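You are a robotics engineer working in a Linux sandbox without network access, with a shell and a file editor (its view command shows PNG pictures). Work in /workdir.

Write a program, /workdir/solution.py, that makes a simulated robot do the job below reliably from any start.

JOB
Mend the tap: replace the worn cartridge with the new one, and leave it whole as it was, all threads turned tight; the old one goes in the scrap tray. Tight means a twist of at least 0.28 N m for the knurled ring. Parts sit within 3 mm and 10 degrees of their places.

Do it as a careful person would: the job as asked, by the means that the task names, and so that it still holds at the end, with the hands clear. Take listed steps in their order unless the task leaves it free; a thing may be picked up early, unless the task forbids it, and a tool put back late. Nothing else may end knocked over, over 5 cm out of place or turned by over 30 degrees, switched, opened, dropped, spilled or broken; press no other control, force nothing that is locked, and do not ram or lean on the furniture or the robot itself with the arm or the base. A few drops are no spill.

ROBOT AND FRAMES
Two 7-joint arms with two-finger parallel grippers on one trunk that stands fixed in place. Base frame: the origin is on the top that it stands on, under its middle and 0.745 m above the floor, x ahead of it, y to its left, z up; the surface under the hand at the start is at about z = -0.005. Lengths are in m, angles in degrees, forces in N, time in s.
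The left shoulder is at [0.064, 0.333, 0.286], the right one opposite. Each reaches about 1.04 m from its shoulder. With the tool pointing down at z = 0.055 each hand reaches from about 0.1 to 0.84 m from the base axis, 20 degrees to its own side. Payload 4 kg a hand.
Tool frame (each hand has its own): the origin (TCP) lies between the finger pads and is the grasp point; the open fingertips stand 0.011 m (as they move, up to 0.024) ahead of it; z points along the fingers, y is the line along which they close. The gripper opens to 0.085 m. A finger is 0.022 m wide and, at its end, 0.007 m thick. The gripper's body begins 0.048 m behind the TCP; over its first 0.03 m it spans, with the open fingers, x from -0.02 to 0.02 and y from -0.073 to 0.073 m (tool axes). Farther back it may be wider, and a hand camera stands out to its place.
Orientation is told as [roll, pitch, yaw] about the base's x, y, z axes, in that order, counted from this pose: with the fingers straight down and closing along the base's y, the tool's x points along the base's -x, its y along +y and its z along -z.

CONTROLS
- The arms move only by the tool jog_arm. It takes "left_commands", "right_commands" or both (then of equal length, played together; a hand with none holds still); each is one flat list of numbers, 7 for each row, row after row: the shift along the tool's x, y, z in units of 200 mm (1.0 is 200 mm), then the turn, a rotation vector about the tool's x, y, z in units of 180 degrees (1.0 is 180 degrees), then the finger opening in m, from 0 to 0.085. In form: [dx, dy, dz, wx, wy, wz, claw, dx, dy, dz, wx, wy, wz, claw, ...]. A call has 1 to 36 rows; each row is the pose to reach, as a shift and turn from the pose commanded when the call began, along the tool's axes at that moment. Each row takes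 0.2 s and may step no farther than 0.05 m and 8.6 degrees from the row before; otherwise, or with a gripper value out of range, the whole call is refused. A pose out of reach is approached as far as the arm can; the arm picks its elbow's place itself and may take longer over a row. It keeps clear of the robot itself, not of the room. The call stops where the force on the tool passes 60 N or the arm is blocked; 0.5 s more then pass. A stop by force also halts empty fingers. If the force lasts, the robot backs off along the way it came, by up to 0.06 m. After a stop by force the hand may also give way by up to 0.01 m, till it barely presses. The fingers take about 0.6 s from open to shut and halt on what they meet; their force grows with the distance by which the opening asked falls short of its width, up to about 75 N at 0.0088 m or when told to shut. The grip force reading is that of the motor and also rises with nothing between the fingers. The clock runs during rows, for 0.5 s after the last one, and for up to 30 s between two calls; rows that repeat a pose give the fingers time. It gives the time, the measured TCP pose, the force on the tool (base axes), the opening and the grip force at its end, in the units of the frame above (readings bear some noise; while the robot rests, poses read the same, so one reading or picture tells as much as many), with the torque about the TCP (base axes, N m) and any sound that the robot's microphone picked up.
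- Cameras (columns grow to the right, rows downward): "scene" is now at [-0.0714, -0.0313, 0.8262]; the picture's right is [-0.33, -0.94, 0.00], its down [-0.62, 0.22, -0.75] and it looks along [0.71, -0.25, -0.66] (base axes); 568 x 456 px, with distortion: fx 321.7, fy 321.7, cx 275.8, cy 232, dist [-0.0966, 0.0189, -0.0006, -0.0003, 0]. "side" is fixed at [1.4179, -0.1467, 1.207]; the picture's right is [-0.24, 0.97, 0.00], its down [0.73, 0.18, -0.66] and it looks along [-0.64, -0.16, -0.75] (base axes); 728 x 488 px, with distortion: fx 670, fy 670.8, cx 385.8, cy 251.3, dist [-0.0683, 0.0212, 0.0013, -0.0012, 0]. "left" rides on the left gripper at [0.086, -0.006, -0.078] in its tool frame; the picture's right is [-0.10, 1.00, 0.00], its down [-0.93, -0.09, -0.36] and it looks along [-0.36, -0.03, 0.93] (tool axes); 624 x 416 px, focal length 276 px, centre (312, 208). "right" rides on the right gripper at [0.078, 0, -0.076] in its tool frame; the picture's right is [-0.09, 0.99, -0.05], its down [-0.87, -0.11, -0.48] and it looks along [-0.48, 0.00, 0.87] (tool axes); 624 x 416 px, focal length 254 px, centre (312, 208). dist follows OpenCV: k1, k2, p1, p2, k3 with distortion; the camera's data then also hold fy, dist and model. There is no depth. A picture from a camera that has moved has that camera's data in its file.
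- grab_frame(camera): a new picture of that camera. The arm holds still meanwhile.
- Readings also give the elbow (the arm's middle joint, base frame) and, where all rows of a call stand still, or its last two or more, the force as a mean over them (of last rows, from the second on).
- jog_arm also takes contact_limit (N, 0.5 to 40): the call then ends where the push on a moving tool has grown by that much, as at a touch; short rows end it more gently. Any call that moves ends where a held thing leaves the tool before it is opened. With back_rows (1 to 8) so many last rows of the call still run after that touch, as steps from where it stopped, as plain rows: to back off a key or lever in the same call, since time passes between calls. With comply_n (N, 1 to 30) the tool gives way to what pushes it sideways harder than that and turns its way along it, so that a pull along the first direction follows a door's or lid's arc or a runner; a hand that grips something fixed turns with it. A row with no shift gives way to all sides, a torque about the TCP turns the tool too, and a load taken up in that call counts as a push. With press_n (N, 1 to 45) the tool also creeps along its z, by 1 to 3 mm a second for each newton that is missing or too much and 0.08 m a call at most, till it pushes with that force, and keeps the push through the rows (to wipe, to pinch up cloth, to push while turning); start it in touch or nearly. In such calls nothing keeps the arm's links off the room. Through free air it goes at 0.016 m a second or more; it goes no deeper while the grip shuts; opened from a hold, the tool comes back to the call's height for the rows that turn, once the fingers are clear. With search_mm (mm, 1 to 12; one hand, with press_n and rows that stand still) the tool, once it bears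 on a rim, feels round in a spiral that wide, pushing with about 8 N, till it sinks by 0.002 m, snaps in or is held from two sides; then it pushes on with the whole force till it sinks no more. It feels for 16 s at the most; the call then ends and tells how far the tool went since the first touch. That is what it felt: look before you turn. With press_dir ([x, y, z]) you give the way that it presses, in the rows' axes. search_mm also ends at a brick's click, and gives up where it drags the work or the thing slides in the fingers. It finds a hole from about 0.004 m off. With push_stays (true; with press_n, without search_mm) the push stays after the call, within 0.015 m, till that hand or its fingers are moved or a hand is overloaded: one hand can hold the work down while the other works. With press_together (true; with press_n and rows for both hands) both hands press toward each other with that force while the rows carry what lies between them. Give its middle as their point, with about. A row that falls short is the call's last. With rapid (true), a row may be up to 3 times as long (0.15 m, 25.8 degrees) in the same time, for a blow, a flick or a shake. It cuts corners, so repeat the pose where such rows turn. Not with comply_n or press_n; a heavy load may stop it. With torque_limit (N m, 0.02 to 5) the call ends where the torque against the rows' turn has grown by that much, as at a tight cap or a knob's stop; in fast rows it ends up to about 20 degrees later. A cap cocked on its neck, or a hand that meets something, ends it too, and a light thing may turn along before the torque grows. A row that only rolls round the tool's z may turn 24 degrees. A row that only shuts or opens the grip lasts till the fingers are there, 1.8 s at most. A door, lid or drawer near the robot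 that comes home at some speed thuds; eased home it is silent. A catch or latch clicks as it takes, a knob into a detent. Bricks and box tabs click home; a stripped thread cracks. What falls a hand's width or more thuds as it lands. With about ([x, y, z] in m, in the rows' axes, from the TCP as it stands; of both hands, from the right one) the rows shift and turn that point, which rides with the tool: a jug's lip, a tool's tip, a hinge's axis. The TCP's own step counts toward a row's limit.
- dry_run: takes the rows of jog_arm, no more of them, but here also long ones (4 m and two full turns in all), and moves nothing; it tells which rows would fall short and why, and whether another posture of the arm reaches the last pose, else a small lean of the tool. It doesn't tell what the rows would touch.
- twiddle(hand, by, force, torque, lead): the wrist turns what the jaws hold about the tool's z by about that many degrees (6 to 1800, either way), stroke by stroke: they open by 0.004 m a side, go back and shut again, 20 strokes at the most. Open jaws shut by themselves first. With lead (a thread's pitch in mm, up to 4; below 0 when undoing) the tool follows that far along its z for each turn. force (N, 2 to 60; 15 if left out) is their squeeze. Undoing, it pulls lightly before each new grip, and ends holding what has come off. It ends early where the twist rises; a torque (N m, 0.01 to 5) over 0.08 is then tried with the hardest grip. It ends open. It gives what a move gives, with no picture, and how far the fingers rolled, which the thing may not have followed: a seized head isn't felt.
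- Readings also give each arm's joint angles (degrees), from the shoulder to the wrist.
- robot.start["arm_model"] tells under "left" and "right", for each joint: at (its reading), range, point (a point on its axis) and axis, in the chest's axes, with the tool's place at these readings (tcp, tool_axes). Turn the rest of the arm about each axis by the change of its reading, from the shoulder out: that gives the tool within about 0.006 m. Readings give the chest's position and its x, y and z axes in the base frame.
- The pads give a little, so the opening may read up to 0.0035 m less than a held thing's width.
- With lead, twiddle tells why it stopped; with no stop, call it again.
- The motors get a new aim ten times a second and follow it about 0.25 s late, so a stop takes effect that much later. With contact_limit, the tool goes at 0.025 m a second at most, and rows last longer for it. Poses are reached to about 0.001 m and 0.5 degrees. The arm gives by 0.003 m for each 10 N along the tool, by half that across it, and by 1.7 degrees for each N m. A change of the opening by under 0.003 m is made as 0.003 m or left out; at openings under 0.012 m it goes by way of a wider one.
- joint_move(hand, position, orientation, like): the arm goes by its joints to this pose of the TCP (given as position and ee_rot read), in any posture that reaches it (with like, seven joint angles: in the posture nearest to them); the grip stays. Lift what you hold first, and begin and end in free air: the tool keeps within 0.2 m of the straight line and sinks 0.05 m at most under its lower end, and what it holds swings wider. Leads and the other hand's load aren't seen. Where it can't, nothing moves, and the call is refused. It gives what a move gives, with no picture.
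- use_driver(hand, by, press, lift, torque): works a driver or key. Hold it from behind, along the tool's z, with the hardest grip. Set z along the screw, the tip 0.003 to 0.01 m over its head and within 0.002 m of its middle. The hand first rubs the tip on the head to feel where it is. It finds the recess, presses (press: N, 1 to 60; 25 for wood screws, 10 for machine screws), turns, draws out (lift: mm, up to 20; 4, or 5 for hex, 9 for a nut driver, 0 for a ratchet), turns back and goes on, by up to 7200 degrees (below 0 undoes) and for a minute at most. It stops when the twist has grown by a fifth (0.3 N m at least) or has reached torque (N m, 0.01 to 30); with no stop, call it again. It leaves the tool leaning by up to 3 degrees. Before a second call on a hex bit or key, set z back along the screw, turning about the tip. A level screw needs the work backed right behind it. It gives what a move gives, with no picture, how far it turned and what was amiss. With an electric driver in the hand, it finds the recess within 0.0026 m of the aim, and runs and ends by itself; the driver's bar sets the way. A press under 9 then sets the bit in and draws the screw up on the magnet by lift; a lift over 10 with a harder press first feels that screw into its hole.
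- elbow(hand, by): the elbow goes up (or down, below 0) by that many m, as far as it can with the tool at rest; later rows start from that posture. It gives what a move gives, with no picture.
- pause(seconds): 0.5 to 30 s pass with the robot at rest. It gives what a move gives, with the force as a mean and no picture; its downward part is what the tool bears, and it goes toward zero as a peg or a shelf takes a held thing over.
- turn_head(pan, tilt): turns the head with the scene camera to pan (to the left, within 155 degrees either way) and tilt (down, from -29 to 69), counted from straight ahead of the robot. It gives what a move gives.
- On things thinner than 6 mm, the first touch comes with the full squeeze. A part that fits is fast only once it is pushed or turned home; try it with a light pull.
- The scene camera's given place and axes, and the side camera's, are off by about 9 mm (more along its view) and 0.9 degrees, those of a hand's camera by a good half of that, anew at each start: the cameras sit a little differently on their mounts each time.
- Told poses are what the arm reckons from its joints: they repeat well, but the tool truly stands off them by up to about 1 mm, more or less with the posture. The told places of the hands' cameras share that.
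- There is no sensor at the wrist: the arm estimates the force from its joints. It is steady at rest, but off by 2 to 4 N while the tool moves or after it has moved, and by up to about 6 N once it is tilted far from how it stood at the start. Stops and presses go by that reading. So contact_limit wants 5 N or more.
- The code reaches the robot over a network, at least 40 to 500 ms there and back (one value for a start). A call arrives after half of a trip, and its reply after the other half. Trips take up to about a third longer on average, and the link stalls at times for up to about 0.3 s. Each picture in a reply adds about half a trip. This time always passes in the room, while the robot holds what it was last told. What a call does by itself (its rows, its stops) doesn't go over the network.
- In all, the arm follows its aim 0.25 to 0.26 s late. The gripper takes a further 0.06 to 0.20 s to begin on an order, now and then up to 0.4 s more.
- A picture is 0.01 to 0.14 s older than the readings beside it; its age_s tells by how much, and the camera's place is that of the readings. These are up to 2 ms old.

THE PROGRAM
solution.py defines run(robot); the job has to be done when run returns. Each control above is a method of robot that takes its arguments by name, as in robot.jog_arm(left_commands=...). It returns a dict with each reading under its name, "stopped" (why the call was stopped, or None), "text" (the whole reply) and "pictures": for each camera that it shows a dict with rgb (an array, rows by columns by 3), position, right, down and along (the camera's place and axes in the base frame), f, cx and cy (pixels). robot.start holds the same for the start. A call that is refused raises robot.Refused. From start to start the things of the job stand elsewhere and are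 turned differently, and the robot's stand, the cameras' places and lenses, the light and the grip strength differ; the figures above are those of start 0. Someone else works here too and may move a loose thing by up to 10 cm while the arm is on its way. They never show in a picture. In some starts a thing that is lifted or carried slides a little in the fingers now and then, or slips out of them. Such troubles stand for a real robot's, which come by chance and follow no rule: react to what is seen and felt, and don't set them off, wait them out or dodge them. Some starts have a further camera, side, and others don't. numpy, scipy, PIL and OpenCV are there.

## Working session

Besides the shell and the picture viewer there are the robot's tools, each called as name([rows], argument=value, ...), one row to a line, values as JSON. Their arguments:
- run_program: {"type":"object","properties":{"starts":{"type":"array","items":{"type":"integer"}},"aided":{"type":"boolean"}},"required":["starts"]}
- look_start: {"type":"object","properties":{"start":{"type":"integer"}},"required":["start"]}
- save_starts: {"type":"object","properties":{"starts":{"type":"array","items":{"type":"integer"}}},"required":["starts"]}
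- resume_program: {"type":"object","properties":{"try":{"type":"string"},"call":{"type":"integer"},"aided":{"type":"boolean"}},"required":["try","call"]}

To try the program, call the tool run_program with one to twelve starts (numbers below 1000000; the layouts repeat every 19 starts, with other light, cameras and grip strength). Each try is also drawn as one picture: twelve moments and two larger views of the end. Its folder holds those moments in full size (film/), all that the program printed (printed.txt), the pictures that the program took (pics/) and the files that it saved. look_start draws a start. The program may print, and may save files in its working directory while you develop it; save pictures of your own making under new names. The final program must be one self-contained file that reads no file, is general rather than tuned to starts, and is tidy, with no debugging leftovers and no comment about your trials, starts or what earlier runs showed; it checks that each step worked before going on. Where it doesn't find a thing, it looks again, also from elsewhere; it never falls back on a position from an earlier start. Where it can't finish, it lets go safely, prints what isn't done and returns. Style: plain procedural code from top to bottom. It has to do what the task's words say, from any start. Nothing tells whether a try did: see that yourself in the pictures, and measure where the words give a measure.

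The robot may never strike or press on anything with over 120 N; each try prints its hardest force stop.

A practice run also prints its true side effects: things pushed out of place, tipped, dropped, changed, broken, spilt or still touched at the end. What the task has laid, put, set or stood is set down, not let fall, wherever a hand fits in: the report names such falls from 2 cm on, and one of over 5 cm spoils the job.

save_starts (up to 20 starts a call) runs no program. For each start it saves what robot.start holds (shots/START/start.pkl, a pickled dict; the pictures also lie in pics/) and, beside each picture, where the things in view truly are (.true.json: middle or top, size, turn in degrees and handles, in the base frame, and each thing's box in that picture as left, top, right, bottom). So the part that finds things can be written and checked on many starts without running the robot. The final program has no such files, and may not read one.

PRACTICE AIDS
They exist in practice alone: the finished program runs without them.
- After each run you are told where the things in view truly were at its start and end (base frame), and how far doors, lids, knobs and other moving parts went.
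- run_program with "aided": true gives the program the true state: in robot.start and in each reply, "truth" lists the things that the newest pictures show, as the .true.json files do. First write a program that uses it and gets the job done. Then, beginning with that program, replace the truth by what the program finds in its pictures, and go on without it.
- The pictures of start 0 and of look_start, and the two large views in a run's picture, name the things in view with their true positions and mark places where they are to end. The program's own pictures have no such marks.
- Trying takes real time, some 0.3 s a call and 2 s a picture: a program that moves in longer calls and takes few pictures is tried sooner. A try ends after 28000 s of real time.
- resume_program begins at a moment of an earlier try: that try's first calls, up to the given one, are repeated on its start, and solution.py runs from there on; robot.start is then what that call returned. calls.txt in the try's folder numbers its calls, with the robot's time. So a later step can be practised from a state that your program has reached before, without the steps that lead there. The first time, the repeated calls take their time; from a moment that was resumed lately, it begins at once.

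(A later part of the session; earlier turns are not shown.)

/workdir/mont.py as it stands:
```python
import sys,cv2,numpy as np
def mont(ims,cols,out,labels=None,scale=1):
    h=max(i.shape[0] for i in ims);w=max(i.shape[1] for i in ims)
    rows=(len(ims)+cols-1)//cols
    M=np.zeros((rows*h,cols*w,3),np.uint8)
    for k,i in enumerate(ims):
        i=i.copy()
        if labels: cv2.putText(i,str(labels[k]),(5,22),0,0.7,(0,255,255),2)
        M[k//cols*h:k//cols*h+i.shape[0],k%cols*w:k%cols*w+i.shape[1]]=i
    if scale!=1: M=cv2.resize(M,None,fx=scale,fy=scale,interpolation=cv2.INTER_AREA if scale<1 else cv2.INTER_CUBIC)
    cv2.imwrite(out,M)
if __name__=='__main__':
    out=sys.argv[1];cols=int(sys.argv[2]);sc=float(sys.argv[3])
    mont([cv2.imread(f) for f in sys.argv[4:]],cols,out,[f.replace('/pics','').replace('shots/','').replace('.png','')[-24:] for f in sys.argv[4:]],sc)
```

```bash
cd /workdir && P=runs/060_start249/pics && python3 mont.py tmp/m249.png 3 1.0 $P/141_left.png $P/143_left.png $P/145_left.png $P/148_left.png $P/150_left.png $P/152_left.png $P/154_left.png $P/156_left.png $P/159_left.png && cat src/seeing3.py
```

```text
# ---------------------------------------------------------------- finding the loose things

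# How the round parts look when they stand: a cue, its weight, and the circle (radius and height in mm) where it shows.
LOOKS = {
    "ring": [("edge", 0.25, 12.5, 17.7), ("edge", 0.25, 20.3, 17.7), ("brass", 0.5, 16.5, 17.5),
             ("brass", -0.3, 31, 8)],
    "dome": [("edge", 0.4, 13, 20), ("edge", 0.3, 18.2, 20), ("edge", 0.3, 24.4, 14), ("brass", -0.3, 20, 16),
             ("blue", -0.5, 15, 20), ("red", -0.5, 28, 5)],
    "new cartridge": [("edge", 0.2, 17.4, 30), ("blue", 0.4, 16, 29), ("blue", 0.2, 16, 8), ("blue", 0.2, 10.5, 52),
                      ("blue", -0.3, 3, 72), ("blue", -0.2, 22, 20)],
}


def ramp(values, low, high):
    return np.clip((values - low) / (high - low), 0, 1)


def read_cues(view, mat):
    """Maps of colours and edges. Colours are judged against the mat's, at those of its points that are in view."""
    smooth = blur(view.rgb, 0.7)
    pixels = project(view, mat)
    seen = sample(view.clear, pixels) > 0.99
    ground = sample(smooth, pixels[seen]) if seen.sum() > 20 else smooth[view.clear > 0]
    light, red, blue = np.moveaxis(tints(smooth) - np.median(tints(ground), 0), -1, 0)
    slopes = cv2.Sobel(np.sqrt(smooth), -1, 1, 0) + 1j * cv2.Sobel(np.sqrt(smooth), -1, 0, 1)
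    edge = (slopes ** 2).sum(-1) / ((abs(slopes) ** 2).sum(-1) + 12)
    view.cues = {"edge": np.dstack([edge.real, edge.imag]) * view.clear[..., None]}
    for name, cue in (("blue", ramp(blue / 2 - red, 0.3, 0.6)), ("red", ramp(red + blue / 2, 0.45, 0.7)),
                      ("brass", ramp(-blue, 0.15, 0.4) * ramp(red, 0.1, 0.25)),
                      ("mat", ramp(np.hypot(red, blue), 0.17, 0.1) * ramp(abs(light + 0.2), 0.8, 0.6))):
        view.cues[name] = np.float32(cue * view.clear)
    return view


def edge_match(view, points, tangents):
    """How well the picture's edges follow a model's, point by point, from 0 to 1."""
    pixels = project(view, points)
    way = project(view, points + tangents) - pixels
    angle = 2 * np.arctan2(way[..., 1], way[..., 0])
    edge = sample(view.cues["edge"], pixels)
    return np.maximum(-edge[..., 0] * np.cos(angle) - edge[..., 1] * np.sin(angle), 0)


def has_colour(views, name, middle, axes, scale):
    """Whether the pictures show a part's own colour where it would be in this pose; others are of a like size."""
    points = middle + (circle(0.4 * PARTS[name].size, 9, 24) - middle_of(name)) * scale / 1000 @ axes.T
    maps = [np.dstack([view.cues["blue"], view.cues["brass"], view.clear]) for view in views]
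    blue, brass, seen = sum(sample(image, project(view, points)).sum(0) for image, view in zip(maps, views))
    return ("blue" if blue > 0.15 * seen else "brass" if brass > 0.5 * seen else "grey") in PARTS[name].colours


def find_round(view, name, near, reach, floor, scale):
    """The best place for a round part that stands at the height floor, and its score."""
    for half, cell, count in ((reach, 0.0015, 12), (0.003, 0.00025, 48)):
        places = grid(near, half, cell, floor)[:, :, None]
        score = 0
        for cue, weight, radius, height in LOOKS[name]:
            rim = circle(radius, height, count) * scale / 1000
            values = (edge_match(view, places + rim, np.cross(rim, [0, 0, 0.01])) if cue == "edge"
                      else sample(view.cues[cue], project(view, places + rim)))
            score = score + weight * values.mean(-1)
        score = blur(score, 0.0005 / cell)
        near = places.reshape(-1, 3)[score.argmax(), :2]
    return near, score.max()


def find_rib(view, place, floor, scale):
    """The way that the cartridge's rib points, seen from straight above, or None. It is square to the stem."""
    rims = placed([circle(radius, 29, 360) for radius in np.arange(15, 24, 0.25)], place, floor, 0, scale)
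    extent = sample(view.cues["blue"], project(view, rims)).sum(0) * 0.25
    bulge = ndimage.gaussian_filter1d(extent - ndimage.median_filter(extent, 75, mode="wrap"), 4, mode="wrap")
    top = blur(sample(view.rgb[..., 0], project(view, grid(place, 0.008, 0.00025, floor + 0.072 * scale))), 2)
    square = np.angle(((cv2.Scharr(top, -1, 1, 0) + 1j * cv2.Scharr(top, -1, 0, 1)) ** 4).sum(), deg=True) / 4
    off = wrap(square - bulge.argmax(), 90)
    return bulge.argmax() + off if bulge.max() > 0.8 and abs(off) < 12 else None


def find_lever(view, near, reach, floor, scale):
    """The place of the lever's hub, the way of its handle, and a score."""
    z = floor + (DOTS[0, 2] - 138) * scale / 1000
    dots = find_dots(view, near, z, scale, reach + 0.008)
    if dots is None:
        return near, 0, 0
    red, blue = unproject(view, dots, z)[:, :2]
    handle = np.array([(u, v, 17 + 0.11 * u) for u in np.linspace(26, 78, 12) for v in (-10, 10)])
    yaws = bearing(blue - red) - 90 + np.arange(-12, 12.1, 0.5)
    hubs = [(red + blue) / 2 - DOTS[0, 0] * scale / 1000 * heading(yaw) for yaw in yaws]
    score = [edge_match(view, placed(handle, hub, floor, yaw, scale), at(heading(yaw), 0) / 1000).mean()
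             for hub, yaw in zip(hubs, yaws)]
    score = ndimage.gaussian_filter1d(score, 1.5)
    return hubs[score.argmax()], yaws[score.argmax()], score.max()


def find_tray(view, near, reach, floor):
    """The middle and sides of the red tray, or None; its turn is told only if all of it is in view."""
    cell = 0.002
    points = grid(near, reach + 0.08, cell, floor + 0.018)
    pixels = project(view, points)
    red = cv2.morphologyEx(np.uint8(sample(view.cues["red"], pixels) > 0.5), cv2.MORPH_CLOSE, np.ones((3, 3)))
    hidden = cv2.dilate(np.uint8(sample(view.clear, pixels) < 0.99), np.ones((5, 5)))
    trays = []
    for contour in cv2.findContours(red, cv2.RETR_EXTERNAL, cv2.CHAIN_APPROX_NONE)[0]:
        middle, sides, yaw = cv2.minAreaRect(contour)
        filled = cv2.contourArea(cv2.convexHull(contour)) / max(sides[0] * sides[1], 1)
        whole = hidden[contour[:, 0, 1], contour[:, 0, 0]].mean() < 0.12
        if max(sides) * cell < 0.17 and (filled > 0.8 or not whole) and min(sides) * cell > (0.06 if whole else 0.04):
            trays.append(SimpleNamespace(place=points[0, 0, :2] + np.array(middle) * cell, yaw=yaw if whole else None,
                                         sides=np.array(sides) * cell))
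    return min(trays, key=lambda tray: (tray.yaw is None, apart(tray.place, near)), default=None)


def tray_cover(view, tray, floor):
    """The share of the tray's inside that is covered by something that isn't red."""
    u, v = (np.linspace(-1, 1, 40) * (side / 2 - 0.008) * 1000 for side in tray.sides)
    pixels = project(view, placed(box(u, v, [18]), tray.place, floor, tray.yaw, 1.0))
    red, green, _ = sample(blur(view.rgb, 0.7), pixels).T
    return np.mean((red < 1.6 * green) * sample(view.clear, pixels))


def around_slab(tap):
    points, normals = slab_outline()
    return on_tap(tap, np.vstack([(points + normals * gap) * [1, 1, 0] for gap in (25, 40)]))


def find_mat(views, tap):
    """Points of the oblong mat that any of these pictures shows bare, and how much room each has around it."""
    cell = 0.005
    square = grid([0, 0], 0.45, cell, 0) * 1000
    middle, size = on_tap(tap, [50, 0, 0]), (round(MAT[0] / cell), round(MAT[1] / cell))
    fits = []
    for yaw in tap.yaw + np.arange(-20, 21, 2):
        points = placed(square, middle, tap.floor, yaw, 1.0)
        votes = np.array([sample(np.dstack([view.cues["mat"], view.clear]), project(view, points)) for view in views])
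        cover = cv2.blur((2 * votes[..., 0] - votes[..., 1]).sum(0) / np.maximum(votes[..., 1].sum(0), 1), size)
        cover[abs(square).max(-1) > 70] = -1
        inside = abs(square - square.reshape(-1, 3)[cover.argmax()])[..., :2] < np.multiply(MAT, 500)
        fits.append((cover.max(), points, inside.all(-1) & (votes[..., 0].max(0) > 0.5)))
    _, points, bare = max(fits, key=MERIT)
    bare = ndimage.binary_opening(bare & ~over_slab(tap, points), iterations=2)
    return points[bare], ndimage.distance_transform_edt(bare)[bare] * cell


def find_leaflet(views, tap):
    """Points all over the tall leaflet that leans back behind the mat; its paper is cooler in tint than the bench."""
    middle = LEAFLET.mean(0)
    rim = np.vstack(np.linspace(LEAFLET[:3], LEAFLET[1:], 25)) - middle
    probes = middle + np.multiply.outer([(0.985, 0.96, 0.9), (1.015, 1.04, 1.1)], rim)
    maps = [(view, np.float32(np.dstack([tints(blur(view.rgb, 1)) @ [0, 1, -1], view.clear]))) for view in views]

    def posed(points, u, v, yaw, scale):
        return placed(points, on_tap(tap, [u, v, 0]), tap.floor, tap.yaw + yaw, scale)

    def misfit(x):
        inner, outer = np.hstack([sample(warmth, project(view, posed(probes, *x))) for view, warmth in maps])
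        steps = (inner - outer)[inner[..., 1] * outer[..., 1] > 0.99, 0]
        return np.clip(steps, -0.2, 0.2).sum() / (len(steps) + 150)

    limits = [(-450, -200), (-300, 300), (-45, 45), (0.88, 1.12)]
    found = differential_evolution(misfit, limits, strategy="rand1bin", maxiter=150, popsize=30, seed=0, polish=False)
    return posed(np.vstack(np.linspace(*np.linspace(LEAFLET[:2], LEAFLET[:1:-1], 30, axis=1), 24)), *found.x)
```

View /workdir/tmp/m249.png

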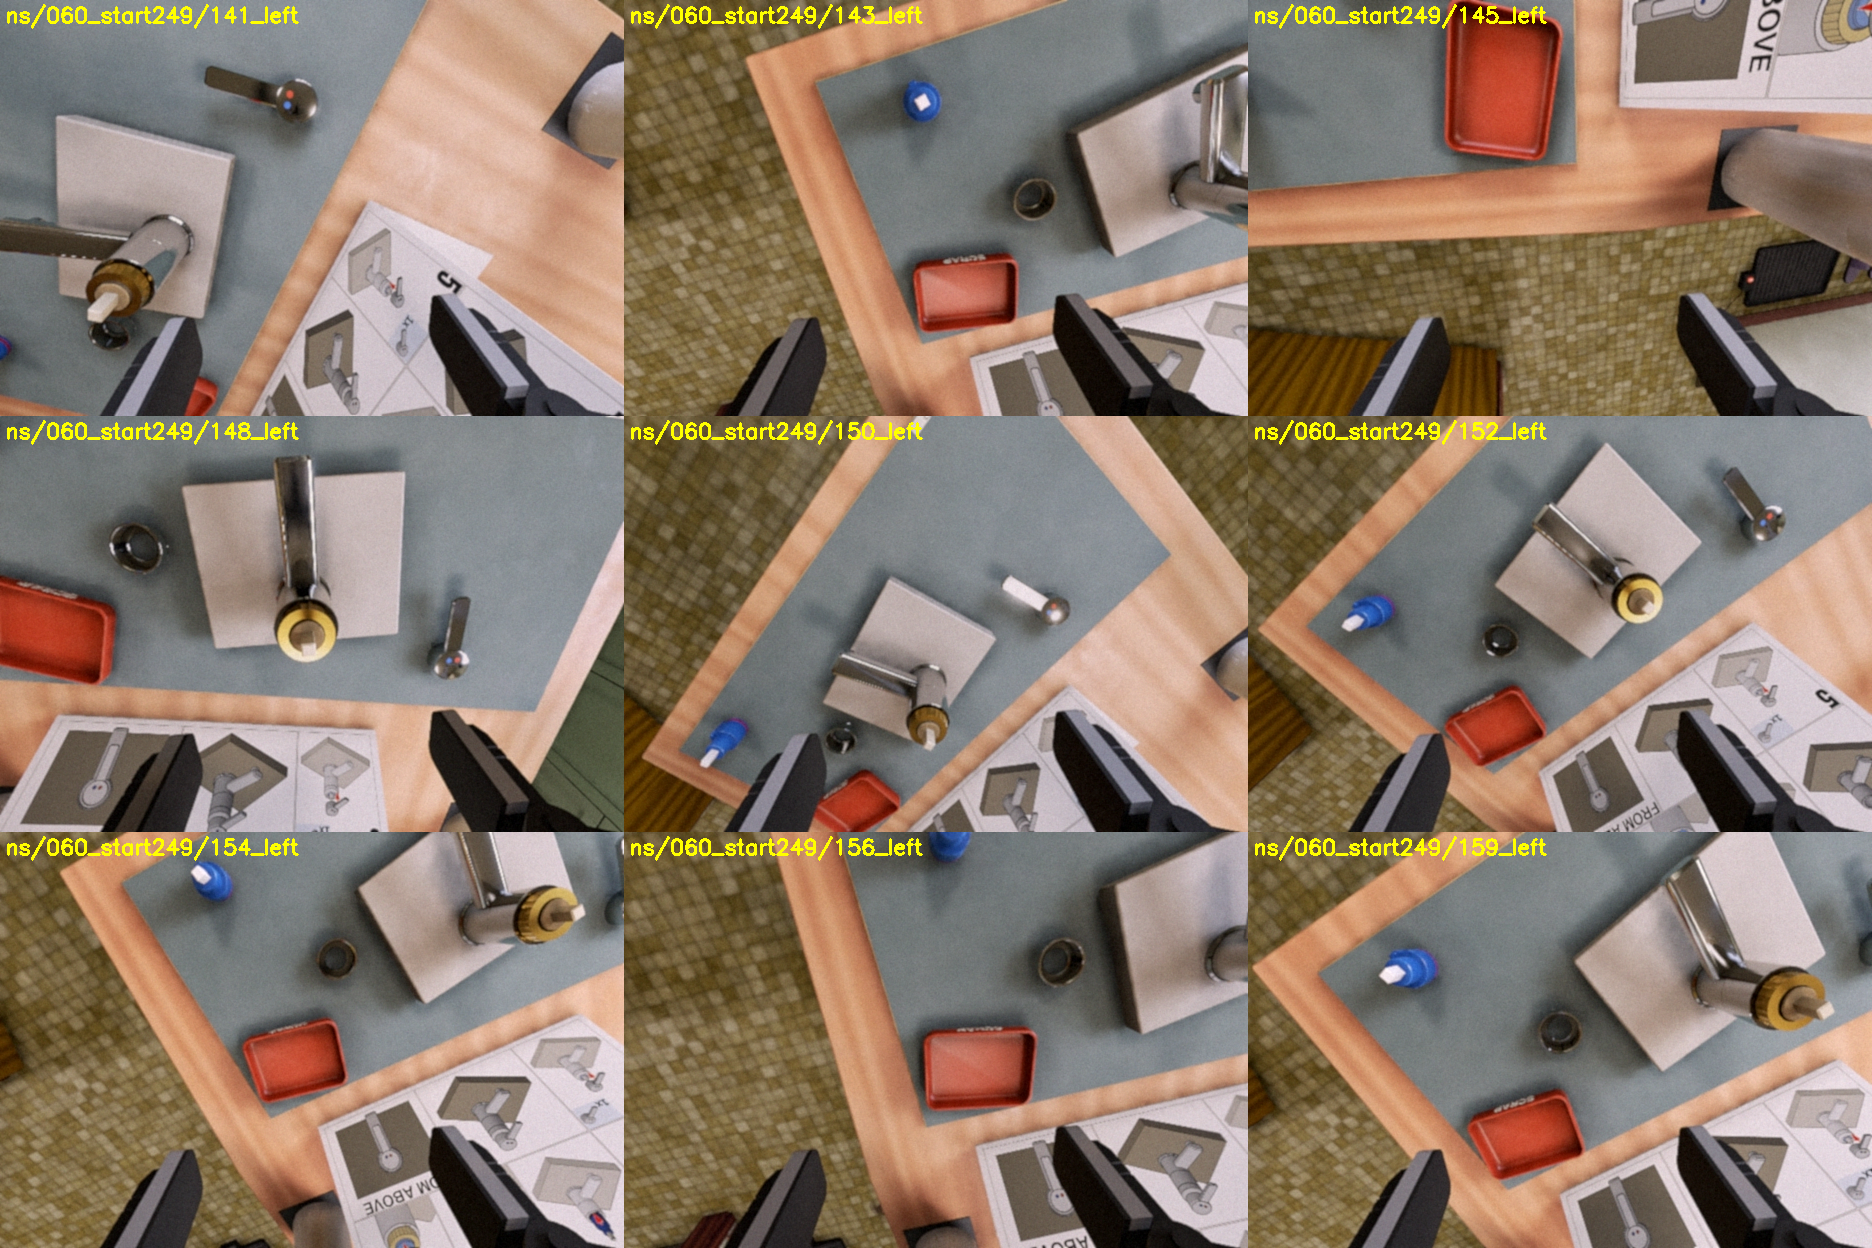

